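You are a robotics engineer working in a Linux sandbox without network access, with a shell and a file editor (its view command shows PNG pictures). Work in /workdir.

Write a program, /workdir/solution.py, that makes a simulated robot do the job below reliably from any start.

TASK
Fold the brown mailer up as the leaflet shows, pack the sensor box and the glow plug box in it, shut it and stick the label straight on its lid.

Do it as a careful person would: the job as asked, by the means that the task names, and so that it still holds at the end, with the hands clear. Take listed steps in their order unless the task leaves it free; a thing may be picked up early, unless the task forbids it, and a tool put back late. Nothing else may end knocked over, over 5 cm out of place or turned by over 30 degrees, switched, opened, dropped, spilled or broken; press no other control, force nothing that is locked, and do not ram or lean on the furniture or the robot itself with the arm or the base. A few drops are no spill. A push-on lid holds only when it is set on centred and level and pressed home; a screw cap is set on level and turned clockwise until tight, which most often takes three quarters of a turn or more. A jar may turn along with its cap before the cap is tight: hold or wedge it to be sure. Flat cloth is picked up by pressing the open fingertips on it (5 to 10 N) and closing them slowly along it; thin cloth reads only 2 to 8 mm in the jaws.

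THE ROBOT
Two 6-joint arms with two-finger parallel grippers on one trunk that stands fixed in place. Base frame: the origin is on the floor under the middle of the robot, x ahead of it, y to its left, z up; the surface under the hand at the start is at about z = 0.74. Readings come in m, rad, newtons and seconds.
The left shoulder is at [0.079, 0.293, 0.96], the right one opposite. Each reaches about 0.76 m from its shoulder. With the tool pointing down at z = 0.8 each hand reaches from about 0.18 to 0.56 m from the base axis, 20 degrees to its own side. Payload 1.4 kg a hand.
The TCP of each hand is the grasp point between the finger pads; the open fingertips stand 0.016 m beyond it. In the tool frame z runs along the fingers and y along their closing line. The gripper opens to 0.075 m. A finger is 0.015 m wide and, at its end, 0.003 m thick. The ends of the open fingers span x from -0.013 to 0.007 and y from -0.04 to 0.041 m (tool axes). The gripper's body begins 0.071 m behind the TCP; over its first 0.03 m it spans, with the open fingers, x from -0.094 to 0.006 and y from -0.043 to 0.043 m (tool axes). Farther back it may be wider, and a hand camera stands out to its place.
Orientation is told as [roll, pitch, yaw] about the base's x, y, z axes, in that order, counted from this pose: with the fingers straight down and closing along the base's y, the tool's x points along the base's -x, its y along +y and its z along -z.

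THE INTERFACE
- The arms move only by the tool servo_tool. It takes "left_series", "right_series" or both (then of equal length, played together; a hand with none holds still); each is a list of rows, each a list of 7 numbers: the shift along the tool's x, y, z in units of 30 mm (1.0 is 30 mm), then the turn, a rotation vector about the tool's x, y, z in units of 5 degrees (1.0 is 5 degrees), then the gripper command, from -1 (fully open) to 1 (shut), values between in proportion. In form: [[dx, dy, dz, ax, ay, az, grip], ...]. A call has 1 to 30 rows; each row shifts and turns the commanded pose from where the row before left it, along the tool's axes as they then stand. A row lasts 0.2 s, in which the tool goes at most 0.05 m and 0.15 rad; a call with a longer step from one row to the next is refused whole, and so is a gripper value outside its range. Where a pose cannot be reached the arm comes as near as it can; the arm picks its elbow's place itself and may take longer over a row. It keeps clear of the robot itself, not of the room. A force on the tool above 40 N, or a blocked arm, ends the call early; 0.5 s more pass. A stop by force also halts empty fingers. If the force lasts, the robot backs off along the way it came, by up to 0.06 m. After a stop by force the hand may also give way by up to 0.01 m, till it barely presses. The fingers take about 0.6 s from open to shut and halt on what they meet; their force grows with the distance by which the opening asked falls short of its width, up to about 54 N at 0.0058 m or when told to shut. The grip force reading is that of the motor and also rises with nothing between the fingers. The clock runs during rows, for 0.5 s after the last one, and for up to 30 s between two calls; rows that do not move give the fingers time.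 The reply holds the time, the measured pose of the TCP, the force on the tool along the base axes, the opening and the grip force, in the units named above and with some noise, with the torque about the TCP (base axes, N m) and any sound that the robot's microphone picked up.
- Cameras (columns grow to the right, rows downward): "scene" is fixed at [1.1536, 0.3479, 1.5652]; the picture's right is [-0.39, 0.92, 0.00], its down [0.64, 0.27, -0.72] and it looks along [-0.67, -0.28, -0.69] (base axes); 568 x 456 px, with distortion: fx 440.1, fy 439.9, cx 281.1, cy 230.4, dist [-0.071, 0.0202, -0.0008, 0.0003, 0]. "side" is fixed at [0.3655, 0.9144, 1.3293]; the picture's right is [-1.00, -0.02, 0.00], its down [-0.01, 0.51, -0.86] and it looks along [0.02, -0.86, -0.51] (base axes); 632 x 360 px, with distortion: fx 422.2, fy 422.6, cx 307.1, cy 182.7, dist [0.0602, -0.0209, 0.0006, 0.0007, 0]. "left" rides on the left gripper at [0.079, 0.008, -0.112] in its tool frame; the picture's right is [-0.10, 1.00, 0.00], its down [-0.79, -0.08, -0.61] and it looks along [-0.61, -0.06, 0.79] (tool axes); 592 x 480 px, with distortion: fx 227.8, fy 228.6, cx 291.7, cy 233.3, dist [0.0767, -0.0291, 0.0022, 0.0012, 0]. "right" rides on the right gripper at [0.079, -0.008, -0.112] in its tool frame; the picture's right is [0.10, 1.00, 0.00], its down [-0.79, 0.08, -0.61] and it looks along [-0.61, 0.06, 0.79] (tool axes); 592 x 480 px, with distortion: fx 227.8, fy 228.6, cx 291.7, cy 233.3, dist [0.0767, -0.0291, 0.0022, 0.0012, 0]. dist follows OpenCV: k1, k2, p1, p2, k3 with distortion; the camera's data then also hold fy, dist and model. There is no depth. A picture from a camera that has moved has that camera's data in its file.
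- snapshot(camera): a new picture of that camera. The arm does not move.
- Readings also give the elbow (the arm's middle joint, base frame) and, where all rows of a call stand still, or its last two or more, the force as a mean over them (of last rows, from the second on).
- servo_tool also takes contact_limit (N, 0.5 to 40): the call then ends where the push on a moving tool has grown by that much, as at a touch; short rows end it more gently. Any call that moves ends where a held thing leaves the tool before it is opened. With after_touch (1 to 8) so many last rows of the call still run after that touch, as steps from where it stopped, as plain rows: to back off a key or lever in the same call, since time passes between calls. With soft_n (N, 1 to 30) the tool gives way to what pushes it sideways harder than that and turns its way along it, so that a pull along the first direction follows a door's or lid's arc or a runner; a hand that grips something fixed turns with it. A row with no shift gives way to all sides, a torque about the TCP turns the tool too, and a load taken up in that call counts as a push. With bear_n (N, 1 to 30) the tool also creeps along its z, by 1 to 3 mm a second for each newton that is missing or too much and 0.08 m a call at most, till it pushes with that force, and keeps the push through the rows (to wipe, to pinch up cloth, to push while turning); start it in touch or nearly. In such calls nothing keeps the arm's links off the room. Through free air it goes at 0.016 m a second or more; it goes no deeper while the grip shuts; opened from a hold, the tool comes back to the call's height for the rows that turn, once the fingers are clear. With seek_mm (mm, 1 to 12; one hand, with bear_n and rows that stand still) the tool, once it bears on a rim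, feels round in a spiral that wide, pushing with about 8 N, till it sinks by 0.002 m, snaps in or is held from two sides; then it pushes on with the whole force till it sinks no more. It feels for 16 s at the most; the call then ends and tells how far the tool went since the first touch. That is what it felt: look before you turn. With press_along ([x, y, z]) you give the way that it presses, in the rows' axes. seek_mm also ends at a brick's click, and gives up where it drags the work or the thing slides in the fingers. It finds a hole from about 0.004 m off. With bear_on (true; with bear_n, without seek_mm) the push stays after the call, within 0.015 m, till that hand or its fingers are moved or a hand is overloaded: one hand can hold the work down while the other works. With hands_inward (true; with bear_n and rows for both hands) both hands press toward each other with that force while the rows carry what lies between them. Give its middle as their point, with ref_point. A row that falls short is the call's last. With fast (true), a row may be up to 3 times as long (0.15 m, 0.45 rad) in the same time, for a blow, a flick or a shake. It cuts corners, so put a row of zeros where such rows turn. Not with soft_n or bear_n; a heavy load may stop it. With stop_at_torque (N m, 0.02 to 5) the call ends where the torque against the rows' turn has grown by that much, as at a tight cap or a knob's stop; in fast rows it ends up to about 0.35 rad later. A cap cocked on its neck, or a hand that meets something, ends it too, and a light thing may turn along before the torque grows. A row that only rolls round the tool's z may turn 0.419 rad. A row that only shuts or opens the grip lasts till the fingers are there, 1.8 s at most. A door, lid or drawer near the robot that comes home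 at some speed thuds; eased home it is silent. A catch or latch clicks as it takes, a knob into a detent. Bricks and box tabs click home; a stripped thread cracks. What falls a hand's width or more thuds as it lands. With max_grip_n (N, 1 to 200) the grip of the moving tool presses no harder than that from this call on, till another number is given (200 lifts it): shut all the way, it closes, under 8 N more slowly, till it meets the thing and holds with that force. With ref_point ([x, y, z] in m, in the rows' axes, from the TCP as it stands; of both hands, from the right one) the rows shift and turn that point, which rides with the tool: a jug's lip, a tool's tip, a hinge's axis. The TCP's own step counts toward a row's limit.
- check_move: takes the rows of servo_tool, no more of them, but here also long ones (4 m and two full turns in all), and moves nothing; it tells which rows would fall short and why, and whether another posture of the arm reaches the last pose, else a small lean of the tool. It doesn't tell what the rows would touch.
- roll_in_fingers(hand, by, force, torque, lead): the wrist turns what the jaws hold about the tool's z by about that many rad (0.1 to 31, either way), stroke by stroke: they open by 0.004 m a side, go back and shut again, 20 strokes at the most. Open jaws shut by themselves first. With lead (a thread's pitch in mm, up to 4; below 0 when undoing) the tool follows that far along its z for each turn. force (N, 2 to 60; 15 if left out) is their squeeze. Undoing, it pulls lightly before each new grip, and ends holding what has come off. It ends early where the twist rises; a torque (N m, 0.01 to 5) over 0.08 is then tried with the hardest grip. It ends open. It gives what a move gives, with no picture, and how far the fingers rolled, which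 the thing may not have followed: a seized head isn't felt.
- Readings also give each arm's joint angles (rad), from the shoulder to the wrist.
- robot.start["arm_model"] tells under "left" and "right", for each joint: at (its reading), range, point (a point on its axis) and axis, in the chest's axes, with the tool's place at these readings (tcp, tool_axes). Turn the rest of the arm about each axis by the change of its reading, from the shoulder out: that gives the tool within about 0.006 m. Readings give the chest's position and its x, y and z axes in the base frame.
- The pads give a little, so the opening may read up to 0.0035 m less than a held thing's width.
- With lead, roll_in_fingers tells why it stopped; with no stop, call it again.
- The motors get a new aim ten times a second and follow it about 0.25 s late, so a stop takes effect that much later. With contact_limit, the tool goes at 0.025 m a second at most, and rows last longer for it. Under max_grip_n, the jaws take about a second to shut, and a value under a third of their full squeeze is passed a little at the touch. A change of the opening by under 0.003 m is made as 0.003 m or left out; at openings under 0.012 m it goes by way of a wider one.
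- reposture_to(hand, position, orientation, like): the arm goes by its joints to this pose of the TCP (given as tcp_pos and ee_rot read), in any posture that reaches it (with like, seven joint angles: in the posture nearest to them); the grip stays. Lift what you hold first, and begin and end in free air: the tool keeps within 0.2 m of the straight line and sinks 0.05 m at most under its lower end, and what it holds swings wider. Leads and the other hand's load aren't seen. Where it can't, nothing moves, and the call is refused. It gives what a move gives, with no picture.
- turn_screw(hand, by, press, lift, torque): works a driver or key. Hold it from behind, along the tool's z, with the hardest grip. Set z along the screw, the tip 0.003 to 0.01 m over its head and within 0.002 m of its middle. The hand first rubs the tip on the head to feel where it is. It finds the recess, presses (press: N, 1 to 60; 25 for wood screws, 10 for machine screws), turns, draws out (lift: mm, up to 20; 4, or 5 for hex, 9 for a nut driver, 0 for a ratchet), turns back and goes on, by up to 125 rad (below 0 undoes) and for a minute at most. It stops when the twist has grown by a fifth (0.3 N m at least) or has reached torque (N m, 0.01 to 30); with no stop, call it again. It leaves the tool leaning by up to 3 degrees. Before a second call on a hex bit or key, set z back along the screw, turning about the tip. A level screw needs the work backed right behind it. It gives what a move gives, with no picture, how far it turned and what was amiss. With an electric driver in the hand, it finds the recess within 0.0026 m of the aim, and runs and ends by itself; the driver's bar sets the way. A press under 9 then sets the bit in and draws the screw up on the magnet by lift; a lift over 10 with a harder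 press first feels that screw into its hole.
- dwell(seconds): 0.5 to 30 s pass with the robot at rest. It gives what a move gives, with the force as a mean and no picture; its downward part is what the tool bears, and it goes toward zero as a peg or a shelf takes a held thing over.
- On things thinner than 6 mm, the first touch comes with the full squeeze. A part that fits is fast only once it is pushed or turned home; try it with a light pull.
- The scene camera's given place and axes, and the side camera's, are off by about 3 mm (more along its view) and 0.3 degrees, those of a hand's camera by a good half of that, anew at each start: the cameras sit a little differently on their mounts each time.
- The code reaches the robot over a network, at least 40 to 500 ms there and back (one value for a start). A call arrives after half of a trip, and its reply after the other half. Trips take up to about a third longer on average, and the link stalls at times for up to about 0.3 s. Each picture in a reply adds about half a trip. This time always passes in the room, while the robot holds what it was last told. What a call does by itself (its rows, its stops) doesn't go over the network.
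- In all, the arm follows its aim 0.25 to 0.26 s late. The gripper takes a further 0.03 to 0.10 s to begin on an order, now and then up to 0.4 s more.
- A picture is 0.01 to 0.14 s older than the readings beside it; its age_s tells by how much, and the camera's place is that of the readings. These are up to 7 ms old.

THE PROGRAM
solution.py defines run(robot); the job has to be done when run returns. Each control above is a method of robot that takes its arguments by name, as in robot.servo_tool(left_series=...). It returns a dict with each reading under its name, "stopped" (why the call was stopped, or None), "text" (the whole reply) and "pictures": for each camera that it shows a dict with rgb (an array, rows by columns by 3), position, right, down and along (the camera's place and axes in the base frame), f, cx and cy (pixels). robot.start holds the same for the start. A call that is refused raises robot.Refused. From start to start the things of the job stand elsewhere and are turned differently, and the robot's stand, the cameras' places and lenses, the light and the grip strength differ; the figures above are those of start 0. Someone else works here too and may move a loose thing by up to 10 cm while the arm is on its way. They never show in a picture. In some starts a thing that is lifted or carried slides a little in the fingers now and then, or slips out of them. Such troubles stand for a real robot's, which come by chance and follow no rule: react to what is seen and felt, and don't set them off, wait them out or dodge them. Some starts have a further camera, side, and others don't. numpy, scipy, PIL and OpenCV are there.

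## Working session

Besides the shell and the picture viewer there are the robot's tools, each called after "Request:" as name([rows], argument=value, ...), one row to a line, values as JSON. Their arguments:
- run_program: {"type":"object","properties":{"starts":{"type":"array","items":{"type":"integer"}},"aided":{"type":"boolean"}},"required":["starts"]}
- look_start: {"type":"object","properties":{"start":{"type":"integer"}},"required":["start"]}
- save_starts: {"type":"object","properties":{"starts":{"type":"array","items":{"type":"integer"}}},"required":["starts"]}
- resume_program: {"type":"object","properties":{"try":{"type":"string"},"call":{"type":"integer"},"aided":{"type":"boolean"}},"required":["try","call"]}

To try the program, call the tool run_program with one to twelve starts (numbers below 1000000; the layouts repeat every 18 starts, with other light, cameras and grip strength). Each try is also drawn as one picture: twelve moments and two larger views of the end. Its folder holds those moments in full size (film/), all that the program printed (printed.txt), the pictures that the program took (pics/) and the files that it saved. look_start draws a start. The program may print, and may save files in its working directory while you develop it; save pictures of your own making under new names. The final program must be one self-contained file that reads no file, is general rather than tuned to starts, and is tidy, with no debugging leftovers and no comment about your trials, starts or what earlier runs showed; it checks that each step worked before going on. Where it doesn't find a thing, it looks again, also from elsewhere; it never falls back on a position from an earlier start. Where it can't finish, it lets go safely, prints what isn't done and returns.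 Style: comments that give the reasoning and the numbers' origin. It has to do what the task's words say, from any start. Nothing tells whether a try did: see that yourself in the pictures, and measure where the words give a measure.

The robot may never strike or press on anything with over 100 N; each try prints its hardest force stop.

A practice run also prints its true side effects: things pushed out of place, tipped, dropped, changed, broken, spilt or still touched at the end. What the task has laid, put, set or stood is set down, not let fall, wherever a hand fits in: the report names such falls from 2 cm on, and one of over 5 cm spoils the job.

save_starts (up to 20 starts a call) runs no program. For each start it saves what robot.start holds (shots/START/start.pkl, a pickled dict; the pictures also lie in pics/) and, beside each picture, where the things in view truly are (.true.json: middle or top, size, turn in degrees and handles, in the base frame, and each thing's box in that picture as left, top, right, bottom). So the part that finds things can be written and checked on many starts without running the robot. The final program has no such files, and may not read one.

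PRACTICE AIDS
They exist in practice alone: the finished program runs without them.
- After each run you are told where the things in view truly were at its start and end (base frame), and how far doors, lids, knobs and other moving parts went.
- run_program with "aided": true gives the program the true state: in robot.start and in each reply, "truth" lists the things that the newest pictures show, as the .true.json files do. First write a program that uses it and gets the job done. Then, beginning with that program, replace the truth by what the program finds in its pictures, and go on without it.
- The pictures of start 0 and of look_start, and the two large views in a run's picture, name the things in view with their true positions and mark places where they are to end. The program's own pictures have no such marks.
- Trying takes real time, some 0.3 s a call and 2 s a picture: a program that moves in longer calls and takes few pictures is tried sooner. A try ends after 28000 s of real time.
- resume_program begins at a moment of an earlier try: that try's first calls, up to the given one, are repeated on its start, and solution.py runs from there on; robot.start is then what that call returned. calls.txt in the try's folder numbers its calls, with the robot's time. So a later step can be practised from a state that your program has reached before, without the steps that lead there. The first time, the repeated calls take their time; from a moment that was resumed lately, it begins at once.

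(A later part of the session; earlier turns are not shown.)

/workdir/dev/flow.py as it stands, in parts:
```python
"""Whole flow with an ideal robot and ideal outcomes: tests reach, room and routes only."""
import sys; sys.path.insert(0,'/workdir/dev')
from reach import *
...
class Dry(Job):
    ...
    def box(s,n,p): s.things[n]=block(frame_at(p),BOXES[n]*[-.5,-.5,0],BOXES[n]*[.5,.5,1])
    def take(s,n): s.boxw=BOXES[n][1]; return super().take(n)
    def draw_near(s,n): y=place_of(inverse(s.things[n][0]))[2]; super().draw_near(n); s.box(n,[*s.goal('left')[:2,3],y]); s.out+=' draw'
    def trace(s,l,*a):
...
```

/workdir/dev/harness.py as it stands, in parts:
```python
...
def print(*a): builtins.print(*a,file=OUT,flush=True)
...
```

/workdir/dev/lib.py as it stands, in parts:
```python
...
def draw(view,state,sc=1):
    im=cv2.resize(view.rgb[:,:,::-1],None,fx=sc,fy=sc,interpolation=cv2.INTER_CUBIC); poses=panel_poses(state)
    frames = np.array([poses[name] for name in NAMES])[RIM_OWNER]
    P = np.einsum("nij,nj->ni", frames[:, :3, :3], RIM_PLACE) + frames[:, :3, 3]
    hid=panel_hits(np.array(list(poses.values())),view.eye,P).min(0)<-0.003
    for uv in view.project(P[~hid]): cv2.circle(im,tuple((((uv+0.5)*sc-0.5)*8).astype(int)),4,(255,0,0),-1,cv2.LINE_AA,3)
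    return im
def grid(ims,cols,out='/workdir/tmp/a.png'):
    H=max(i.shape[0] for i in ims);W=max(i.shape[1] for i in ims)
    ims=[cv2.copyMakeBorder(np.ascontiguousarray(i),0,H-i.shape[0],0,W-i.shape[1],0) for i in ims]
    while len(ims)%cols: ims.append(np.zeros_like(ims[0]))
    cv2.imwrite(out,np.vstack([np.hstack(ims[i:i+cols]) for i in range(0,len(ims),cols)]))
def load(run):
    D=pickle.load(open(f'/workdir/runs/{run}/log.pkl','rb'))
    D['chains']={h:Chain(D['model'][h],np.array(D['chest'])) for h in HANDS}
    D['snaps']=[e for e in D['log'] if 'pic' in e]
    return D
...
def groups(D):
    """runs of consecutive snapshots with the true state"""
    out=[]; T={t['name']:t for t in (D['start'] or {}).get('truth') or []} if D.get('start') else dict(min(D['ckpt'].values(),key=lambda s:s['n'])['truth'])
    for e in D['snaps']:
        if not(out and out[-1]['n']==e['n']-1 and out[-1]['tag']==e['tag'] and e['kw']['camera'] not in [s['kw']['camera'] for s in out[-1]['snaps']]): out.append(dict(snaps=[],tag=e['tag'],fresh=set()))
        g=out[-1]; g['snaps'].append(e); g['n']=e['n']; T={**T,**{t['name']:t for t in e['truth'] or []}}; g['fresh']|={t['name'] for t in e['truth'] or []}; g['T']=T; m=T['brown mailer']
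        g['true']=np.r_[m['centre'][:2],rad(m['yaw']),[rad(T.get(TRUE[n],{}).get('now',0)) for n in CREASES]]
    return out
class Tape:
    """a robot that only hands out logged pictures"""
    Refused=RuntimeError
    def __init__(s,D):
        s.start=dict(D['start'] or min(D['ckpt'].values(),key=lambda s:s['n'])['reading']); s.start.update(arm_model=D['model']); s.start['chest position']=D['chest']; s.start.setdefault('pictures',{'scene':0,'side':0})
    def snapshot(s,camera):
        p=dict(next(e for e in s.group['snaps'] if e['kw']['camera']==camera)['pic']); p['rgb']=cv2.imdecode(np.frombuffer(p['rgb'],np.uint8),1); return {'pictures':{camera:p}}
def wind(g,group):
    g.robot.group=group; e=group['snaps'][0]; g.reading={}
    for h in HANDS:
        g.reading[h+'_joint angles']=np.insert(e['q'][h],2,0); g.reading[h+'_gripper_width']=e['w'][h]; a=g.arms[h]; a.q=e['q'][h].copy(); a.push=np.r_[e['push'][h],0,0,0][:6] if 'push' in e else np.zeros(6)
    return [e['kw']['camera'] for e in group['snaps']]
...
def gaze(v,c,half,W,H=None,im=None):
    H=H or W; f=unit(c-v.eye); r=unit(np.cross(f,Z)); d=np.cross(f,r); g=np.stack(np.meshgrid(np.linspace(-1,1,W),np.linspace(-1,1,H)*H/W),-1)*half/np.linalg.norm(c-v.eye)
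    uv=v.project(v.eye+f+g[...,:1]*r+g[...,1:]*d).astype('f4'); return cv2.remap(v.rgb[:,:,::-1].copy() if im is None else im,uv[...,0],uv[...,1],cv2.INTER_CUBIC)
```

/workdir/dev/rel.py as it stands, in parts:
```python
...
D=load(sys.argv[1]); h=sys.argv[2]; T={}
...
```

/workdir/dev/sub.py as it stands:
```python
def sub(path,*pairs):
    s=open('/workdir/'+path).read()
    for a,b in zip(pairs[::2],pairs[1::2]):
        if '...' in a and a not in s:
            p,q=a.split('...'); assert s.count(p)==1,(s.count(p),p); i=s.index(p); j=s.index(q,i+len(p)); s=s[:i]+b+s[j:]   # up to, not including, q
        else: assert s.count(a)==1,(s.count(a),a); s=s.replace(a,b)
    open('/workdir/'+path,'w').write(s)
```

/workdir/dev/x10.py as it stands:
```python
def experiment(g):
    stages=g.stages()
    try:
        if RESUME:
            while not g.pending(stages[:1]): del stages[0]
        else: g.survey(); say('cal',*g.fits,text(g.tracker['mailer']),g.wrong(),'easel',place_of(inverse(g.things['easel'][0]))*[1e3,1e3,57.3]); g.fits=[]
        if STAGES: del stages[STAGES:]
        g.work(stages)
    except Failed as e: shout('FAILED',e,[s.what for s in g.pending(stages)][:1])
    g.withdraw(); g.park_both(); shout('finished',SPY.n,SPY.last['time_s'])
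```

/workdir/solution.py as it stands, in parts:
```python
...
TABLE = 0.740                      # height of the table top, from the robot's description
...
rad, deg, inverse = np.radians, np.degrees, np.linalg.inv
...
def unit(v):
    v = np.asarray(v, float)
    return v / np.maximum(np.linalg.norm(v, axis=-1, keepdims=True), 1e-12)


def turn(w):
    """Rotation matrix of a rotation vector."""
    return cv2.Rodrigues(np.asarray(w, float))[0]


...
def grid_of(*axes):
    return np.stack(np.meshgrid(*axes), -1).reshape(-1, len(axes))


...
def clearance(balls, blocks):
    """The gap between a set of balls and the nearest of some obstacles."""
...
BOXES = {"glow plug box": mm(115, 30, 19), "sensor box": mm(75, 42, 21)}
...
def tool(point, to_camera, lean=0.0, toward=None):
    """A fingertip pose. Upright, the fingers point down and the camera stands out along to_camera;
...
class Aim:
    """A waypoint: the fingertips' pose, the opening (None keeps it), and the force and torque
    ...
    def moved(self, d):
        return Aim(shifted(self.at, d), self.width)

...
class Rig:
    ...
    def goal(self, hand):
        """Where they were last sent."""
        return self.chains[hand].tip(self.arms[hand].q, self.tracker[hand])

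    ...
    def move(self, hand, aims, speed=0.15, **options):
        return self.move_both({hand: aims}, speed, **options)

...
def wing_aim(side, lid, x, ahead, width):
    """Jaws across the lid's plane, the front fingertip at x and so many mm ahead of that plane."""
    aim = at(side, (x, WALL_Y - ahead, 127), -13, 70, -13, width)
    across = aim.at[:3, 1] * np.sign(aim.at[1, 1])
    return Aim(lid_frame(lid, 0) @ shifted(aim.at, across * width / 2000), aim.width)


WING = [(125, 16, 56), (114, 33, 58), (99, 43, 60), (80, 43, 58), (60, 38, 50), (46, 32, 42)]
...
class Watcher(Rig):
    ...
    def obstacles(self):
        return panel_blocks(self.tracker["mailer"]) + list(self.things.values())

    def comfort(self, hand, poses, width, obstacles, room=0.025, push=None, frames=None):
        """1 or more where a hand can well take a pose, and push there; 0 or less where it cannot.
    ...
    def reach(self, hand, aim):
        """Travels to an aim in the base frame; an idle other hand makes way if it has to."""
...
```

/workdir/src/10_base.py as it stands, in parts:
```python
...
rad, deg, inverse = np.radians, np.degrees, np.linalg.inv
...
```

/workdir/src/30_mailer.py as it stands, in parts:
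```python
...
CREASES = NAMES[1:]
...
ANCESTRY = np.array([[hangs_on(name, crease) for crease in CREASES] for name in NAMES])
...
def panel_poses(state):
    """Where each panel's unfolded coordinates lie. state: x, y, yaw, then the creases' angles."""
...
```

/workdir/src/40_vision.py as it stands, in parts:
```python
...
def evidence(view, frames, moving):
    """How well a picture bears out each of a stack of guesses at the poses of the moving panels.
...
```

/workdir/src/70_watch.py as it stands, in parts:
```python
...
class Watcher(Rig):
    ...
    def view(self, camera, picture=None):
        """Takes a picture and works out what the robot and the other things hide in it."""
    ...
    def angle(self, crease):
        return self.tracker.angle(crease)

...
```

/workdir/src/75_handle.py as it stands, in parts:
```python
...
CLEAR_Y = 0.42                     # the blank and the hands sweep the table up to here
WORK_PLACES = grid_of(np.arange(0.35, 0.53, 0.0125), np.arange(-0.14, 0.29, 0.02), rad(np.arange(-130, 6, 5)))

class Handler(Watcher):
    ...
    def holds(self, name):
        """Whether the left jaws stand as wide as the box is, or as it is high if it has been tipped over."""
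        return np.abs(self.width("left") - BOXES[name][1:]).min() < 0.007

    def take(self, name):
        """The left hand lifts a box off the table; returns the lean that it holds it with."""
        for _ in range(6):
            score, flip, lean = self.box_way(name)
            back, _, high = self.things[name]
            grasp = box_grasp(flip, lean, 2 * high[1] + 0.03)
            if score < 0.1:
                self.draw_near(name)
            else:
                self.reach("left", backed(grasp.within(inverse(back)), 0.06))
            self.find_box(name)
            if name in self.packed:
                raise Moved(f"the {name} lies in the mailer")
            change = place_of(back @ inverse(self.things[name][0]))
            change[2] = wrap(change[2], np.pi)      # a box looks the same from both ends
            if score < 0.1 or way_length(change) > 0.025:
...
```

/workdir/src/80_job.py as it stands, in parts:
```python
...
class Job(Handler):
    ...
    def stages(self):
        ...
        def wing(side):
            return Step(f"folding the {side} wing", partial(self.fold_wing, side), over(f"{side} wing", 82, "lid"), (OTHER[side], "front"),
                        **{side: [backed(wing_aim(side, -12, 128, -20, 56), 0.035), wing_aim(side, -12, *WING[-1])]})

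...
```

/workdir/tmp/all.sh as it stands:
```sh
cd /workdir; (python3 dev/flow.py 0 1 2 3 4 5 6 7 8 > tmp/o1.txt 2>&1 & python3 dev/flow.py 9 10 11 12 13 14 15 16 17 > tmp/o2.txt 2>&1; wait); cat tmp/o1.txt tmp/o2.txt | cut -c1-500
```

Request:
run_program(starts=[24,29], aided=true)

```text
start 24: the program ran to its end; ended at 318 s after 273 calls; force stops 1, the hardest at 40 N; side effects: none; picture: runs/061_start24/film.png
truly, at the start (base frame, m): brown mailer middle [0.544, 0.076, 0.741], turned 35.0 degrees; sensor box middle [0.696, 0.415, 0.75], turned 102.0 degrees; brown mailer inside top [0.542, 0.08, 0.743], turned 35.0 degrees; glow plug box middle [0.434, 0.455, 0.749], turned -153.0 degrees; label middle [0.419, -0.304, 0.815], turned -55.0 degrees; brown mailer left inner wall middle [0.381, -0.039, 0.741], turned to 0.0 degrees (shut 90.0, open 0.0); brown mailer left wall top middle [0.411, -0.018, 0.741], turned to 0.0 degrees (shut 90.0, open 0.0); brown mailer tuck flap middle [0.396, 0.285, 0.741], turned to -0.0 degrees (shut 90.0, open 0.0); brown mailer left lid wing middle [0.357, 0.156, 0.741], turned to 0.0 degrees (shut 90.0, open 0.0); brown mailer left outer wall middle [0.441, 0.003, 0.741], turned to -0.0 degrees (shut 90.0, open 0.0); brown mailer left back ear middle [0.402, 0.081, 0.741], turned to 0.0 degrees (shut 90.0, open 0.0); brown mailer lid middle [0.444, 0.218, 0.741], turned to -0.0 degrees (shut 90.0, open 0.0); brown mailer left front ear middle [0.501, -0.06, 0.741], turned to -0.0 degrees (shut 90.0, open 0.0); brown mailer back wall middle [0.494, 0.148, 0.741], turned to -0.0 degrees (shut 90.0, open 0.0); brown mailer right lid wing middle [0.531, 0.28, 0.741], turned to 0.0 degrees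 (shut 90.0, open 0.0); label feeder middle [0.455, -0.279, 0.777], turned -55.0 degrees
truly, at the end (base frame, m): brown mailer middle [0.464, 0.119, 0.742], turned 2.0 degrees; sensor box middle [0.391, 0.488, 0.75], turned -120.0 degrees; brown mailer inside top [0.464, 0.123, 0.743], turned 2.0 degrees; glow plug box middle [0.317, 0.505, 0.749], turned -90.0 degrees; label middle [0.419, -0.304, 0.815], turned -55.0 degrees; brown mailer left lid wing middle [0.351, 0.288, 0.742], turned to 0.0 degrees (shut 90.0, open 0.0); label feeder middle [0.455, -0.279, 0.777], turned -55.0 degrees; brown mailer left back ear middle [0.347, 0.201, 0.742], turned to 0.0 degrees (shut 90.0, open 0.0); brown mailer lid middle [0.457, 0.293, 0.742], turned to -0.0 degrees (shut 90.0, open 0.0); brown mailer tuck flap middle [0.454, 0.375, 0.741], turned to 0.0 degrees (shut 90.0, open 0.0); brown mailer back wall middle [0.461, 0.207, 0.742], turned to -0.0 degrees (shut 90.0, open 0.0); brown mailer left wall top middle [0.3, 0.113, 0.742], turned to -0.0 degrees (shut 90.0, open 0.0); brown mailer left outer wall middle [0.337, 0.115, 0.742], turned to 0.0 degrees (shut 90.0, open 0.0); brown mailer left inner wall middle [0.264, 0.112, 0.742], turned to -0.0 degrees (shut 90.0, open 0.0); brown mailer right lid wing middle [0.564, 0.296, 0.742], turned to 0.0 degrees (shut 90.0, open 0.0); brown mailer left front ear middle [0.353, 0.03, 0.749], turned to 0.0 degrees (shut 90.0, open 0.0)
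truly, parts that move: brown mailer left inner wall turns from 90 (shut) to 0 (open) degrees: 0 at the start, 0 to 0 on the way, -0 at the end; brown mailer left wall top turns from 90 (shut) to 0 (open) degrees: 0 at the start, 0 to 0 on the way, -0 at the end; brown mailer tuck flap turns from 90 (shut) to 0 (open) degrees: -0 at the start, -0 to -0 on the way, 0 at the end; brown mailer left lid wing turns from 90 (shut) to 0 (open) degrees: 0 at the start, 0 to 0 on the way, 0 at the end; brown mailer left outer wall turns from 90 (shut) to 0 (open) degrees: -0 at the start, -0 to 0.1 on the way, 0 at the end; brown mailer left back ear turns from 90 (shut) to 0 (open) degrees: 0 at the start, 0 to 0 on the way, 0 at the end; brown mailer lid turns from 90 (shut) to 0 (open) degrees: -0 at the start, -0 to -0 on the way, -0 at the end; brown mailer left front ear turns from 90 (shut) to 0 (open) degrees: -0 at the start, -0 to -0 on the way, 0 at the end
finished 273 318.4

start 29: the program ran to its end; ended at 190 s after 122 calls; force stops 1, the hardest at 40 N; side effects: none; picture: runs/061_start29/film.png
truly, at the start (base frame, m): brown mailer middle [0.445, 0.05, 0.741], turned 165.0 degrees; sensor box middle [0.4, 0.471, 0.75], turned 146.0 degrees; brown mailer inside top [0.444, 0.046, 0.743], turned 165.0 degrees; glow plug box middle [0.451, 0.336, 0.749], turned -86.0 degrees; label middle [0.321, -0.332, 0.815], turned -101.0 degrees; brown mailer right back ear middle [0.313, -0.005, 0.741], turned to 0.0 degrees (shut 90.0, open 0.0); brown mailer right lid wing middle [0.298, -0.091, 0.741], turned to 0.0 degrees (shut 90.0, open 0.0); brown mailer right front ear middle [0.357, 0.162, 0.741], turned to -0.0 degrees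 (shut 90.0, open 0.0); brown mailer right wall top middle [0.287, 0.091, 0.741], turned to 0.0 degrees (shut 90.0, open 0.0); brown mailer right outer wall middle [0.322, 0.082, 0.741], turned to -0.0 degrees (shut 90.0, open 0.0); brown mailer right inner wall middle [0.252, 0.101, 0.741], turned to 0.0 degrees (shut 90.0, open 0.0); brown mailer lid middle [0.401, -0.118, 0.741], turned to -0.0 degrees (shut 90.0, open 0.0); brown mailer back wall middle [0.423, -0.035, 0.741], turned to -0.0 degrees (shut 90.0, open 0.0); brown mailer tuck flap middle [0.38, -0.198, 0.741], turned to -0.0 degrees (shut 90.0, open 0.0); brown mailer front wall middle [0.467, 0.134, 0.741], turned to 0.0 degrees (shut 90.0, open 0.0); brown mailer left lid wing middle [0.504, -0.145, 0.741], turned to 0.0 degrees (shut 90.0, open 0.0)
truly, at the end (base frame, m): brown mailer middle [0.402, 0.026, 0.742], turned -48.0 degrees; sensor box middle [0.4, 0.471, 0.75], turned 146.0 degrees; brown mailer inside top [0.404, 0.029, 0.743], turned -48.0 degrees; glow plug box middle [0.316, 0.506, 0.749], turned 90.0 degrees; label middle [0.321, -0.332, 0.815], turned -101.0 degrees; label feeder middle [0.363, -0.341, 0.777], turned -101.0 degrees; brown mailer left inner wall middle [0.266, 0.173, 0.742], turned to 0.1 degrees (shut 90.0, open 0.0); brown mailer left wall top middle [0.291, 0.147, 0.742], turned to 0.4 degrees (shut 90.0, open 0.0); brown mailer left back ear middle [0.388, 0.168, 0.742], turned to 0.1 degrees (shut 90.0, open 0.0); brown mailer left lid wing middle [0.457, 0.222, 0.742], turned to 0.1 degrees (shut 90.0, open 0.0); brown mailer left outer wall middle [0.316, 0.12, 0.742], turned to 0.1 degrees (shut 90.0, open 0.0); brown mailer right front ear middle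 [0.416, -0.115, 0.75], turned to 0.1 degrees (shut 90.0, open 0.0); brown mailer left front ear middle [0.262, 0.053, 0.75], turned to 0.1 degrees (shut 90.0, open 0.0); brown mailer front wall middle [0.338, -0.032, 0.751], turned to 16.2 degrees (shut 90.0, open 0.0); brown mailer back wall middle [0.466, 0.085, 0.742], turned to -0.0 degrees (shut 90.0, open 0.0); brown mailer lid middle [0.529, 0.143, 0.742], turned to -0.0 degrees (shut 90.0, open 0.0)
truly, parts that move: brown mailer right back ear turns from 90 (shut) to 0 (open) degrees: 0 at the start, 0 to 0.1 on the way, 0.1 at the end; brown mailer right lid wing turns from 90 (shut) to 0 (open) degrees: 0 at the start, 0 to 0.1 on the way, 0.1 at the end; brown mailer right front ear turns from 90 (shut) to 0 (open) degrees: -0 at the start, -0 to 0.1 on the way, 0.1 at the end; brown mailer right wall top turns from 90 (shut) to 0 (open) degrees: 0 at the start, -0.1 to 0 on the way, -0.1 at the end; brown mailer right outer wall turns from 90 (shut) to 0 (open) degrees: -0 at the start, -0.1 to 0.1 on the way, 0.1 at the end; brown mailer right inner wall turns from 90 (shut) to 0 (open) degrees: 0 at the start, 0 to 0.1 on the way, 0.1 at the end; brown mailer lid turns from 90 (shut) to 0 (open) degrees: -0 at the start, -0 to -0 on the way, -0 at the end; brown mailer back wall turns from 90 (shut) to 0 (open) degrees: -0 at the start, -0 to -0 on the way, -0 at the end
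finished 122 190.3
```

```bash
cd /workdir; for s in 24 29; do cut -c1-170 runs/061_start$s/full.txt; done
```

```text
[32 t=50] label (424,-303,-55) err (5,1,-0)
[32 t=50] glow  (435,460,28) err (1,5,1)
[33 t=60] PEER left [383.2 240.  740. ] True
[36 t=60] sens  (700,421,102) err (4,6,0)
[36 t=60] cal 0.95 0.98 0.95 0.98 0.97 0.95 0.96 0.97 0.93 0.95 0.96 0.91 (548,80,36)   easel [878.6  69.   -0.7]
  == moving the glow plug box out of the way
[40 t=63] glow  (435,461,28) err (1,6,1)
[47 t=73] taken -1 0  w29.3/0.0
[58 t=82] look 0.98 (549,81,36)  
[58 t=82] glow  (319,510,90) err (2,5,0)
  == moving the sensor box out of the way
[68 t=96] sens  (700,421,106) err (2,5,4)
[78 t=106] sens  (701,421,102) err (3,5,-0)
[87 t=115] sens  (701,420,100) err (3,4,-2)
   [91] !! stopped in row 4 (left hand): the force on the tool passed its limit at 40 N (the readings are from after the stop); the commanded pose is now the measured one
[95 t=122] sens  (701,420,102) err (2,4,-0)
[106 t=133] sens  (702,422,101) err (3,6,-1)
[116 t=143] sens  (702,422,101) err (3,6,-1)
moving the sensor box out of the way: the sensor box cannot be picked up
[120 t=143] look 0.99  
  == moving the sensor box out of the way
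[130 t=155] sens  (701,422,103) err (2,6,1)
[141 t=166] sens  (704,421,101) err (4,5,-1)
[150 t=175] sens  (705,421,101) err (4,5,-1)
[160 t=185] sens  (703,421,103) err (2,4,1)
[171 t=196] sens  (704,423,101) err (3,6,-1)
[182 t=206] sens  (705,423,106) err (3,6,4)
moving the sensor box out of the way: the sensor box cannot be picked up
[186 t=206] look 0.99  
  == moving the sensor box out of the way
[194 t=218] sens  (635,410,102) err (4,6,-0)
[203 t=226] sens  (620,407,102) err (3,5,-0)
[213 t=236] sens  (594,401,102) err (4,4,-0)
[223 t=246] sens  (524,385,101) err (3,2,-1)
[227 t=251] sens  (524,385,102) err (3,2,0)
[235 t=262] taken 1 0  w41.3/0.0
[246 t=273] look 0.98  
[246 t=273] sens  (393,491,61) err (2,3,1)
  == lifting the front flap's edge
  to [450. 120.] 0 room 1.30
[250 t=284] glance right 1   PLACE(6,5,0.9)
[257 t=292] look 0.96 (468,114,3)  
[265 t=309] stroked  l off[-0.8 0.6 -0.3] F[ 0.  5. -19.] w63.4/4.0 | (464,110,3) 
[271 t=312] look 0.95 (467,122,2) front=13 
finished 273 318.4
== ckpt end call 273 t=318
[32 t=50] label (323,-334,-101) err (2,-2,0)
[32 t=50] glow  (453,335,95) err (2,-1,1)
[32 t=50] sens  (403,472,-34) err (3,1,0)
[32 t=50] cal 0.98 0.98 0.94 0.98 0.96 0.91 0.97 0.97 0.94 0.96 0.93 0.97 (448,49,165)   easel [758.5  72.5   3.2]
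  == moving the glow plug box out of the way
[36 t=61] glow  (455,335,94) err (4,-1,0)
[44 t=72] taken 1 0  w29.3/0.0
[55 t=84] look 0.98 (448,48,165)  
[55 t=84] glow  (319,507,90) err (3,1,0)
  == lifting the front flap's edge
  to [400.  40.] -45 room 1.30
[69 t=106] look 0.98 (430,38,203)  
  to [400.  40.] -45 room 1.30
[81 t=125] look 0.97 (367,9,252)  
  to [400.   0.] -45 room 1.30
[93 t=142] look 0.97 (371,20,285)  
  to [400.  20.] -45 room 1.30
   [98] !! stopped in row 5 (left hand): the force on the tool passed its limit at 40 N (the readings are from after the stop); the commanded pose is now the measured one
[105 t=159] look 0.97 (403,21,312)  
[115 t=182] stroked  l off[1.5 -4.2 5.1] F[-0.  5. -19.] w63.2/3.9 | (399,24,-48) 
[121 t=185] look 0.96 (405,23,313) front=13 
finished 122 190.3
== ckpt end call 122 t=190
```

View /workdir/runs/061_start24/film.png

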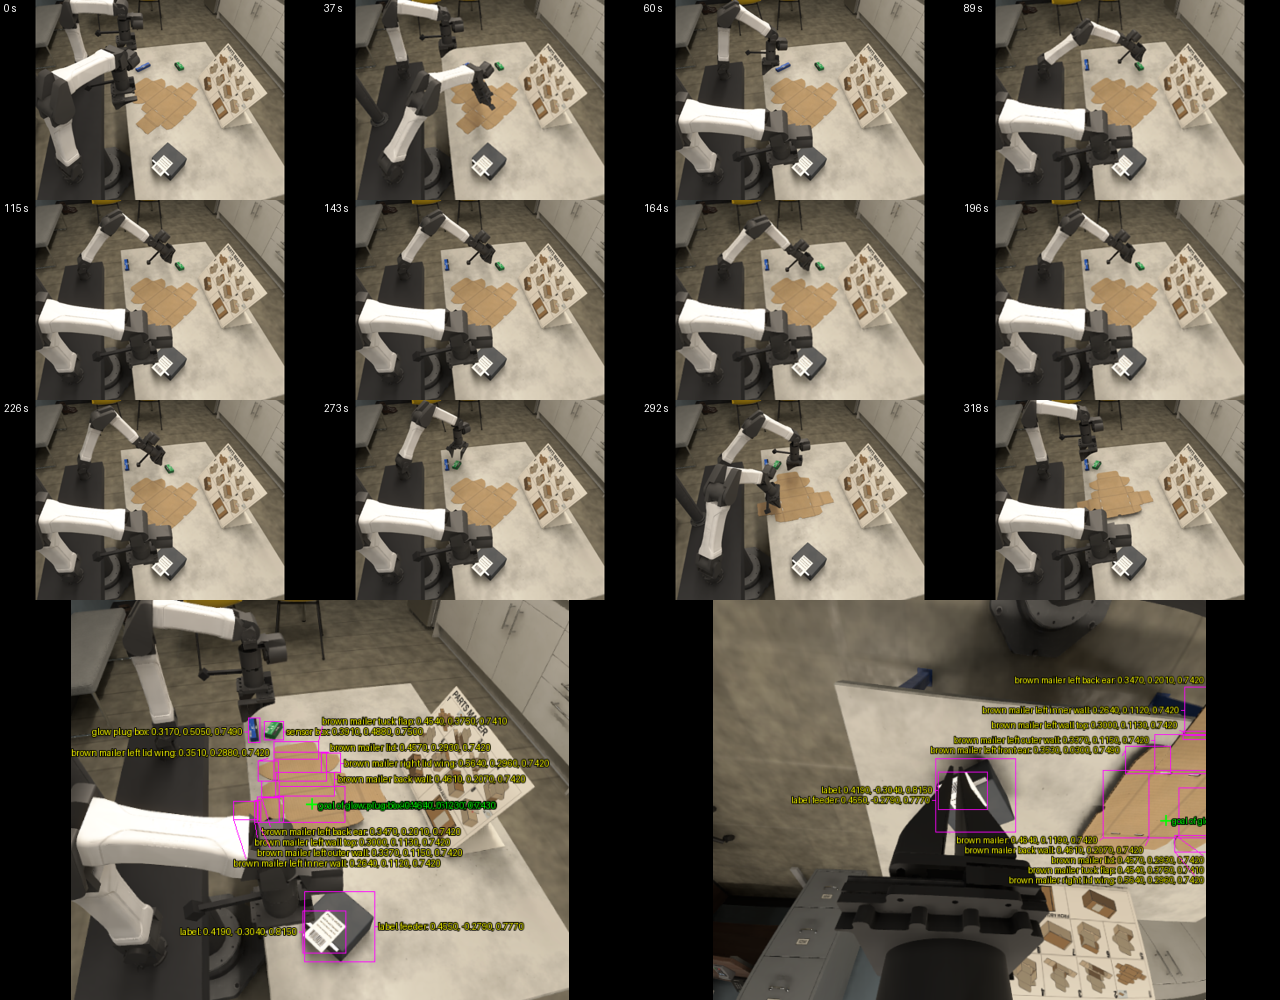

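```bash
cd /workdir && cat > tmp/e.py <<'EOF'
import sys; sys.path.insert(0,'/workdir/dev')
from sub import sub
sub('src/75_handle.py',
'''    def draw_near(self, name):...    def holds(''',
'''    def nudge(self, name):
        """Rakes a box that cannot be taken where it lies toward a better place, with the fingertips side by side."""
        frame, half = inverse(self.things[name][0]), BOXES[name] / 2
        others = [thing for thing in self.obstacles() if thing is not self.things[name]]
        home, wanted = self.chains["left"].point[0] - frame[:3, 3], EASY_PLACE - frame[:3, 3]
        length, options = np.clip(np.linalg.norm(wanted) / 2, 0.05, 0.14), []
        for swing, lean, flip in grid_of([0, 30, -30, 60, -60, 90, -90], [0, 25, 40, 55], [1, -1]):
            way = turn(Z * rad(swing)) @ unit(wanted)
            behind = np.abs(way @ frame[:3, :3]) @ half + 0.014 + 0.015 * np.tan(rad(lean))
            first = Aim(tool(frame[:3, 3] - behind * way + 0.01 * Z, flip * way, lean, home), 0.036)
            aims = [first.moved(0.04 * Z), first, first.moved((behind - half[1] + length) * way)]
            score = min(1, self.comfort("left", np.array([aim.at for aim in aims]), first.width, others, 0.004).min(),
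                        0.5 + clearance((frame[None, :3, 3] + length * way, half[0]), others) / 0.1)
            options.append((score - (abs(swing) + lean) / 200, aims))
        above, first, last = max(options, key=lambda option: option[0])[1]
        self.reach("left", above)
        self.move("left", [first, last, last.moved(0.05 * Z)], 0.07)

''','self.draw_near(name)','self.nudge(name)',
'''WORK_PLACES =''','''EASY_PLACE = np.array([0.42, 0.42, TABLE])      # there the left hand can take a box however it is turned
WORK_PLACES =''')
sub('src/80_job.py','''wing_aim(side, -12, 128, -20, 56), 0.035), wing_aim(side, -12, *WING[-1])]''','''wing_aim(side, -6, 128, -20, 56), 0.035), *(wing_aim(side, -6, *p) for p in WING[1::2])]''')
sub('dev/flow.py','def draw_near(s,n)','def nudge(s,n)',"super().draw_near(n); s.box(n,[*s.goal('left')[:2,3],y])","super().nudge(n); s.box(n,[*s.goal('left')[:2,3]-[0.035,0],y])")
EOF
python3 tmp/e.py; export OMP_NUM_THREADS=1; (python3 dev/flow.py 3 & python3 dev/flow.py 6; wait) | cut -c1-700; python3 dev/build.py dev/x10.py && tail -2 solution.py | cut -c1-100
```

```text
3 500 calls 884s cpu 42  |lffe 412 60 -25 r1.30 |rfw 400 100 -40 |llife 475 100 -70 r1.30 |frbe 425 140 -100 r1.16 |rrw 412 200 -105 r0.77 |pgpb 400 180 -45 r1.30 taken 1 30 |bt 362 140 -80 r0.94 |sl 375 60 -105 r1.30 |slo 375 40 -75 r1.30 (-30, 1)
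6 516 calls 928s cpu 51  draw draw |lffe 387 40 -30 r1.30 |lffe 387 40 -30 r1.30 |rbw 387 20 -30 r1.30 |rfw 400 80 -35 r1.30 |llife 487 60 -70 r1.30 |frfe 500 120 -110 r1.30 |rrw 450 140 -110 r1.26 |pgpb 450 120 -50 r1.30 |bt 387 180 -90 r1.21 |flw 350 -40 -85 r1.29 |slo 412 -20 -60 r1.30 (0, -1)
resume []
STAGES=0
RESUME=''
```

Request:
run_program(starts=[24,21], aided=true)

```text
start 24: the program ran to its end; ended at 908 s after 680 calls; force stops 0; side effects: none; picture: runs/062_start24/film.png
truly, at the start (base frame, m): brown mailer middle [0.544, 0.076, 0.741], turned 35.0 degrees; sensor box middle [0.696, 0.415, 0.75], turned 102.0 degrees; brown mailer inside top [0.542, 0.08, 0.743], turned 35.0 degrees; glow plug box middle [0.434, 0.455, 0.749], turned -153.0 degrees; label middle [0.419, -0.304, 0.815], turned -55.0 degrees; brown mailer left inner wall middle [0.381, -0.039, 0.741], turned to 0.0 degrees (shut 90.0, open 0.0); brown mailer left wall top middle [0.411, -0.018, 0.741], turned to 0.0 degrees (shut 90.0, open 0.0); brown mailer tuck flap middle [0.396, 0.285, 0.741], turned to -0.0 degrees (shut 90.0, open 0.0); brown mailer left lid wing middle [0.357, 0.156, 0.741], turned to 0.0 degrees (shut 90.0, open 0.0); brown mailer left outer wall middle [0.441, 0.003, 0.741], turned to -0.0 degrees (shut 90.0, open 0.0); brown mailer left back ear middle [0.402, 0.081, 0.741], turned to 0.0 degrees (shut 90.0, open 0.0); brown mailer lid middle [0.444, 0.218, 0.741], turned to -0.0 degrees (shut 90.0, open 0.0); brown mailer left front ear middle [0.501, -0.06, 0.741], turned to -0.0 degrees (shut 90.0, open 0.0); brown mailer back wall middle [0.494, 0.148, 0.741], turned to -0.0 degrees (shut 90.0, open 0.0); brown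 mailer right lid wing middle [0.531, 0.28, 0.741], turned to 0.0 degrees (shut 90.0, open 0.0); label feeder middle [0.455, -0.279, 0.777], turned -55.0 degrees
truly, at the end (base frame, m): brown mailer middle [0.41, 0.118, 0.741], turned -44.0 degrees; sensor box middle [0.739, 0.581, 0.75], turned 62.0 degrees; brown mailer inside top [0.413, 0.121, 0.743], turned -44.0 degrees; glow plug box middle [0.386, 0.108, 0.752], turned 135.0 degrees; label middle [0.419, -0.304, 0.815], turned -55.0 degrees; brown mailer left lid wing middle [0.374, 0.235, 0.861], turned to 0.2 degrees (shut 90.0, open 0.0); brown mailer left wall top middle [0.345, 0.181, 0.809], turned to 81.1 degrees (shut 90.0, open 0.0); brown mailer tuck flap middle [0.449, 0.158, 0.942], turned to 16.7 degrees (shut 90.0, open 0.0); brown mailer left outer wall middle [0.343, 0.183, 0.775], turned to 89.6 degrees (shut 90.0, open 0.0); brown mailer left inner wall middle [0.348, 0.179, 0.777], turned to 98.2 degrees (shut 90.0, open 0.0); brown mailer lid middle [0.451, 0.16, 0.861], turned to -3.1 degrees (shut 90.0, open 0.0); label feeder middle [0.455, -0.279, 0.777], turned -55.0 degrees; brown mailer back wall middle [0.448, 0.157, 0.775], turned to 89.1 degrees (shut 90.0, open 0.0); brown mailer front wall middle [0.372, 0.079, 0.775], turned to 89.5 degrees (shut 90.0, open 0.0); brown mailer right lid wing middle [0.528, 0.086, 0.861], turned to -1.1 degrees (shut 90.0, open 0.0); brown mailer right wall top middle [0.475, 0.055, 0.809], turned to 84.1 degrees (shut 90.0, open 0.0)
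truly, parts that move: brown mailer left inner wall turns from 90 (shut) to 0 (open) degrees: 0 at the start, 0 to 107.8 on the way, 98.2 at the end; brown mailer left wall top turns from 90 (shut) to 0 (open) degrees: 0 at the start, -0.3 to 90.9 on the way, 81.1 at the end; brown mailer tuck flap turns from 90 (shut) to 0 (open) degrees: -0 at the start, -0 to 43 on the way, 16.7 at the end; brown mailer left lid wing turns from 90 (shut) to 0 (open) degrees: 0 at the start, 0 to 0.3 on the way, 0.2 at the end; brown mailer left outer wall turns from 90 (shut) to 0 (open) degrees: -0 at the start, -0 to 90.4 on the way, 89.6 at the end; brown mailer left back ear turns from 90 (shut) to 0 (open) degrees: 0 at the start, -22.2 to 141.9 on the way, 89.5 at the end; brown mailer lid turns from 90 (shut) to 0 (open) degrees: -0 at the start, -15.8 to 23.8 on the way, -3.1 at the end; brown mailer left front ear turns from 90 (shut) to 0 (open) degrees: -0 at the start, -27.9 to 142.7 on the way, 89.5 at the end
FAILED packing the sensor box did not succeed ['packing the sensor box']
finished 680 907.5

start 21: the program ran to its end; ended at 1435 s after 972 calls; force stops 0; side effects: none; picture: runs/062_start21/film.png
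truly, at the start (base frame, m): brown mailer middle [0.439, 0.108, 0.741], turned -64.0 degrees; sensor box middle [0.507, 0.553, 0.75], turned 140.0 degrees; brown mailer inside top [0.443, 0.11, 0.743], turned -64.0 degrees; glow plug box middle [0.398, 0.463, 0.749], turned 75.0 degrees; label middle [0.38, -0.268, 0.815], turned -92.0 degrees; brown mailer front wall middle [0.361, 0.07, 0.741], turned to 0.0 degrees (shut 90.0, open 0.0); brown mailer right front ear middle [0.411, -0.032, 0.741], turned to -0.0 degrees (shut 90.0, open 0.0); brown mailer left front ear middle [0.312, 0.173, 0.741], turned to -0.0 degrees (shut 90.0, open 0.0); brown mailer right outer wall middle [0.495, -0.006, 0.741], turned to -0.0 degrees (shut 90.0, open 0.0); brown mailer right wall top middle [0.511, -0.039, 0.741], turned to 0.0 degrees (shut 90.0, open 0.0); label feeder middle [0.423, -0.269, 0.777], turned -92.0 degrees; brown mailer right inner wall middle [0.527, -0.072, 0.741], turned to 0.0 degrees (shut 90.0, open 0.0); brown mailer left outer wall middle [0.384, 0.222, 0.741], turned to -0.0 degrees (shut 90.0, open 0.0); brown mailer left wall top middle [0.367, 0.256, 0.741], turned to 0.0 degrees (shut 90.0, open 0.0); brown mailer back wall middle [0.518, 0.147, 0.741], turned to -0.0 degrees (shut 90.0, open 0.0); brown mailer right back ear middle [0.566, 0.043, 0.741], turned to 0.0 degrees (shut 90.0, open 0.0)
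truly, at the end (base frame, m): label middle [0.38, -0.268, 0.815], turned -92.0 degrees; label feeder middle [0.423, -0.269, 0.777], turned -92.0 degrees; brown mailer left wall top middle [0.393, 0.145, 0.809], turned to 85.4 degrees (shut 90.0, open 0.0); brown mailer left front ear middle [0.364, 0.152, 0.774], turned to 89.5 degrees (shut 90.0, open 0.0); brown mailer left outer wall middle [0.394, 0.148, 0.775], turned to 89.6 degrees (shut 90.0, open 0.0); brown mailer left inner wall middle [0.392, 0.141, 0.776], turned to 94.0 degrees (shut 90.0, open 0.0); brown mailer left lid wing middle [0.392, 0.134, 0.782], turned to 96.5 degrees (shut 90.0, open 0.0); brown mailer front wall middle [0.317, 0.071, 0.775], turned to 89.3 degrees (shut 90.0, open 0.0); brown mailer tuck flap middle [0.32, 0.071, 0.774], turned to 88.1 degrees (shut 90.0, open 0.0); brown mailer lid middle [0.37, 0.057, 0.806], turned to 91.5 degrees (shut 90.0, open 0.0); brown mailer right wall top middle [0.347, -0.03, 0.809], turned to 82.4 degrees (shut 90.0, open 0.0); brown mailer right outer wall middle [0.346, -0.033, 0.775], turned to 89.6 degrees (shut 90.0, open 0.0); brown mailer right inner wall middle [0.348, -0.026, 0.776], turned to 96.9 degrees (shut 90.0, open 0.0); brown mailer back wall middle [0.422, 0.044, 0.775], turned to 91.0 degrees (shut 90.0, open 0.0)
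truly, parts that move: brown mailer front wall turns from 90 (shut) to 0 (open) degrees: 0 at the start, 0 to 146.3 on the way, 89.3 at the end; brown mailer right front ear turns from 90 (shut) to 0 (open) degrees: -0 at the start, -27.3 to 145.5 on the way, 89.5 at the end; brown mailer left front ear turns from 90 (shut) to 0 (open) degrees: -0 at the start, -27.3 to 145.9 on the way, 89.5 at the end; brown mailer right outer wall turns from 90 (shut) to 0 (open) degrees: -0 at the start, -0 to 90.4 on the way, 89.6 at the end; brown mailer right wall top turns from 90 (shut) to 0 (open) degrees: 0 at the start, -0.2 to 98.8 on the way, 82.4 at the end; brown mailer right inner wall turns from 90 (shut) to 0 (open) degrees: 0 at the start, 0 to 100.5 on the way, 96.9 at the end; brown mailer left outer wall turns from 90 (shut) to 0 (open) degrees: -0 at the start, -0 to 90.4 on the way, 89.6 at the end; brown mailer left wall top turns from 90 (shut) to 0 (open) degrees: 0 at the start, -0.3 to 97.5 on the way, 85.4 at the end
FAILED shutting the lid did not succeed ['shutting the lid']
finished 972 1435.1
```

```bash
cd /workdir; cat > tmp/f.sh <<'EOF'
# condensed log
cd /workdir/runs; for r in "$@"; do echo "#### $r"; grep -v -E "\] (stroked|peak|ear|rocked|pinched|wing|bent|tuck|pinch|shut|taken|rolled|righted|label taken|label laid) " $r/full.txt | sed -E 's/ \(the readings are.*//; s/stopped in row [0-9]+ //; s/the force on the tool passed its limit at/force/; s/ t=[0-9]+//; s/ room 1.30//; s/ +/ /g; s/ the / /g' | cut -c1-150 | awk '/^ ==/{printf "\n%s",$0; next}{printf " %s",$0}'; echo; done
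EOF
sh tmp/f.sh 062_start24 062_start21
```

```text
#### 062_start24
 [33] PEER right [ 372. -350. 740.] True [37] PEER right [ 372. -176. 740.] True [40] label (424,-302,-54) err (5,2,1) [40] glow (435,460,28) err (1,5,1) [41] PEER left [383.2 240. 740. ] True [44] sens (699,421,103) err (3,6,1) [44] cal 0.95 0.98 0.95 0.97 0.95 0.95 0.97 0.98 0.93 0.95 0.97 0.92 (548,80,36) easel [878.6 67.2 -0.5]
 == moving glow plug box out of way [48] glow (435,461,28) err (1,6,1) [67] look 0.98 (548,80,36)  [67] glow (319,509,90) err (2,3,-0)
 == moving sensor box out of way [72] sens (688,504,67) err (-2,7,2) [77] sens (726,488,82) err (4,5,1) [83] sens (735,586,62) err (-4,5,-0) moving sensor box out of way: left hand cannot reach where it has to go [87] look 0.98 
 == lifting front flap's edge  to [425. 140.] -15 [98] look 0.97 (442,133,-6)  [114] look 0.94 (441,136,-7) 
 == lifting front flap's edge [129] look 0.94 (443,143,-7) front=15 
 == lifting tuck flap's edge [144] look 0.98 tuck=14 
 == raising back wall  to [375. 60.] -25 [155] look 0.98 (386,58,-23)  [208] look 0.95 back=79 LBE=-10 RBE=-10 
 == raising front wall  to [362.5 60. ] -25 room 1.29 [219] look 0.94 (362,61,-25)  [254] look 0.89 front=88 LFE=-12 RFE=-9 
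 == lifting right inner flap's edge [270] look 0.93 (354,65,-24) RI=16 
 == lifting left inner flap's edge  to [487.5 60. ] -70 [291] look 0.92 (487,57,-70)  [306] look 0.92 (487,59,-71) LI=15 RI=12 
 == folding left front ear [319] glance left 1 PLACE(6,4,0.7) [340] look 0.92 (484,57,-71) LFE=80 RI=12 
 == folding left back ear [366] look 0.92 (484,56,-71) LFE=80 LBE=84 
 == rolling left wall  [407] !! heard: click, click [415] look 0.94 (484,55,-71) LO=90 LT=89 LI=97 !LT=89(81) [419] look 0.93 LFE=90 LBE=90 LT=82 
 == folding right front ear  to [512.5 120. ] -110 [442] look 0.96 (510,118,-111) tuck=14  [475] look 0.95 lid=1 RFE=84 
 == folding right back ear [501] look 0.95 RFE=86 RBE=83 
 == rolling right wall  to [450. 140.] -110 room 1.25 [523] look 0.97 (449,141,-110)   [561] !! heard: click, click [569] look 0.96 RFE=86 RBE=86 RO=92 RT=91 RI=96 !RT=91(84) [573] look 0.96 RFE=90 RBE=90 RT=82 
 == moving glow plug box out of way [581] glow (318,509,90) err (1,3,-0) [585] glow (317,508,90) err (0,2,-0) [602] look 0.99 lid=1 RW=-4  [602] glow (319,510,91) err (1,2,1)
 == packing glow plug box  to [412.5 120. ] -45 [619] look 0.96 (410,121,-45) RW=0  [623] glow (320,509,91) err (2,1,1) [647] look 0.98  [647] glow in (-9,-1,-1) err (4,3,0)
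 == making room for second box [659] look 0.97  [659] glow in (-10,-25,-1) err (3,3,-0)
 == packing sensor box packing sensor box: left hand cannot reach where it has to go [663] look 0.97 
 == packing sensor box packing sensor box: left hand cannot reach where it has to go [667] look 0.97 
 == packing sensor box packing sensor box: left hand cannot reach where it has to go [671] look 0.97 
 == packing sensor box packing sensor box: left hand cannot reach where it has to go [675] look 0.98 
 == packing sensor box packing sensor box: left hand cannot reach where it has to go [679] look 0.97  FAILED packing sensor box did not succeed ['packing sensor box'] finished 680 907.5 == ckpt end call 680
#### 062_start21
 [32] label (378,-268,-92) err (-2,-0,-0) [32] glow (395,464,76) err (-3,1,1) [32] sens (505,556,139) err (-2,3,-1) [32] cal 0.95 0.98 0.95 0.97 0.96 0.89 0.97 0.98 0.98 0.92 0.98 0.97 (438,109,-64) easel [808.2 88.5 -0.8]
 == moving glow plug box out of way [36] glow (395,467,74) err (-3,4,-1) [55] look 0.99 (438,110,-64)  [55] glow (317,511,90) err (-2,1,-0)
 == lifting front flap's edge  to [412.5 120. ] -15 [69] look 0.97 (419,127,-20)  [85] look 0.97 
 == lifting front flap's edge [100] look 0.96 (423,133,-20) front=11 
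 == lifting tuck flap's edge [116] look 0.98 (425,126,-19) front=11 tuck=15 
 == raising back wall  to [387.5 100. ] -20 [128] look 0.98 (393,97,-20)  [182] look 0.89 (377,76,-19) front=11 back=79 lid=-5 tuck=18 LFE=4 LBE=-11 RBE=-12 
 == raising front wall  to [475. 80.] -60 room 1.05 [198] look 0.94 (493,81,-52) back=64   to [475. 100.] -60 room 1.20 [209] look 0.95 (479,97,-60)  [247] look 0.96 (487,104,-53) front=31 RFE=-3 
 == raising front wall [254] glance left 5 tuck=7 RW=-6  [286] look 0.94 (491,106,-52) front=87 tuck=14 LFE=-13 RFE=-12 
 == lifting right inner flap's edge  to [475. 80.] -70 [304] look 0.97 (475,82,-70)  [319] look 0.97 (474,82,-71) RI=15 
 == lifting left inner flap's edge [336] look 0.94 LI=17 
 == folding left front ear [370] look 0.95 LFE=84 
 == folding left back ear [397] look 0.93 front=90 back=74 LBE=87 
 == rolling left wall  [440] !! heard: click, click [448] look 0.95 LO=90 LT=81 LI=97  [452] look 0.95 LFE=90 LBE=90 
 == folding right front ear  to [500. 120.] -110 [473] look 0.97 (499,121,-111) back=89 LW=-3  [506] look 0.95 RFE=89 
 == folding right back ear [532] look 0.92 RBE=84 
 == rolling right wall  to [412.5 200. ] -105 room 0.77 [555] look 0.95 (410,201,-106) RI=12   [596] !! heard: click, click [604] look 0.93 RO=91 RT=93 RI=92 !RT=93(82) [608] look 0.93 RFE=90 RBE=90 RT=82 RI=97 
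 == packing glow plug box  to [412.5 160. ] -45 [631] look 0.97 (412,161,-45)  [635] glow (319,508,90) err (0,-2,-0) [659] look 0.98 RW=2  [659] glow in (-7,2,0) err (-0,1,-0)
 == making room for second box [672] look 0.97  [672] glow in (-6,-26,-0) err (0,0,0)
 == packing sensor box [676] sens (507,554,141) err (-0,1,1) [681] sens (507,553,141) err (0,0,1) [705] look 0.97  [705] sens in (5,22,2) err (9,-10,2)
 == bending tuck  to [387.5 140. ] -85 room 0.95 [725] look 0.97 (386,140,-85)  [751] look 0.90 tuck=51 
 == folding right wing [775] look 0.93 tuck=41 RW=92 
 == folding left wing [812] look 0.98 tuck=40 LW=95 
 == shutting lid  to [375. 60.] -105 [837] look 0.96 (370,60,-105) LT=82   [872] !! (right hand): held thing left tool; commanded pose is now measured one [886] look 0.98 back=92 lid=86 tuck=90 LW=111 LT=82 LI=97 !LW=111(97) [890] look 0.98 LW=90 
 == shutting lid [906] look 0.97 lid=86 LW=90 LT=82 LI=97  [910] look 0.98 
 == shutting lid [926] look 0.98 lid=86 LW=90 LT=82 LI=97  [930] look 0.98 
 == shutting lid [946] look 0.98 (370,57,-105) lid=86 LW=90 LT=82 LI=97  [950] look 0.98 
 == shutting lid [966] look 0.97 lid=86 LW=90 LT=82 LI=97  [970] look 0.98  FAILED shutting lid did not succeed ['shutting lid'] finished 972 1435.1 == ckpt end call 972
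```

```bash
cd /workdir && cat > tmp/c8.py <<'EOF'
import sys,time; sys.path.insert(0,'/workdir/dev')
from lib import *
run=sys.argv[1]; D=load(run); g=Job(Tape(D)); tr=g.tracker
[g.view(c,p) for c,p in D['start']['pictures'].items()]
ims=[]
for G in groups(D):
    if str(G['n']) not in sys.argv[2:]: continue
    cams=wind(g,G); nxt=next((x for x in D['log'] if x['n']>G['n']),None); tr.x=nxt['x'].copy()
    V=[g.view(c) for c in cams]
    print(G['n'],'est',tr.x[:3]*[1e3,1e3,57.3],{c:round(tr.angle(c),1) for c in('front','back','lid','tuck')},'true',G['true'][:3]*[1e3,1e3,57.3],deg(G['true'][3:7]))
    c=tr.frame[:3,3]+0.04*Z
    for v in V:
        ims.append(gaze(v,c,0.14,400,300))
    for v in V:
        ims.append(gaze(v,c,0.14,400,300,draw(v,tr['mailer'])))
    i=CREASES.index('lid'); A=np.arange(72,100,3.)
    F=np.array([list(panel_poses(np.r_[tr['mailer'][:3+i],rad(a),tr['mailer'][4+i:]]).values()) for a in A]); print(A)
    for v in V: print(v.camera,evidence(v,F,ANCESTRY[:,i]))
grid(ims,len(V))
EOF
python3 tmp/c8.py 062_start21 886
```

```text
886 est [ 370.72   58.41 -105.46] {'front': np.float64(89.7), 'back': np.float64(92.0), 'lid': np.float64(86.0), 'tuck': np.float64(90.0)} true [ 370.     59.   -105.01] [89.3 91.  91.5 88.1]
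[72. 75. 78. 81. 84. 87. 90. 93. 96. 99.]
scene [24.1  29.86 34.91 42.88 46.1  47.37 45.27 45.61 31.81 19.16]
side [ 9.62 15.33 14.04 18.71 22.01 29.9  23.41 21.05 12.8   8.21]
left [ 6.66 12.97 20.49 34.75 43.18 39.55 40.87 30.75 20.39 16.29]
right [23.37 35.2  38.93 44.22 49.27 42.07 45.5  49.72 43.36 43.01]
```

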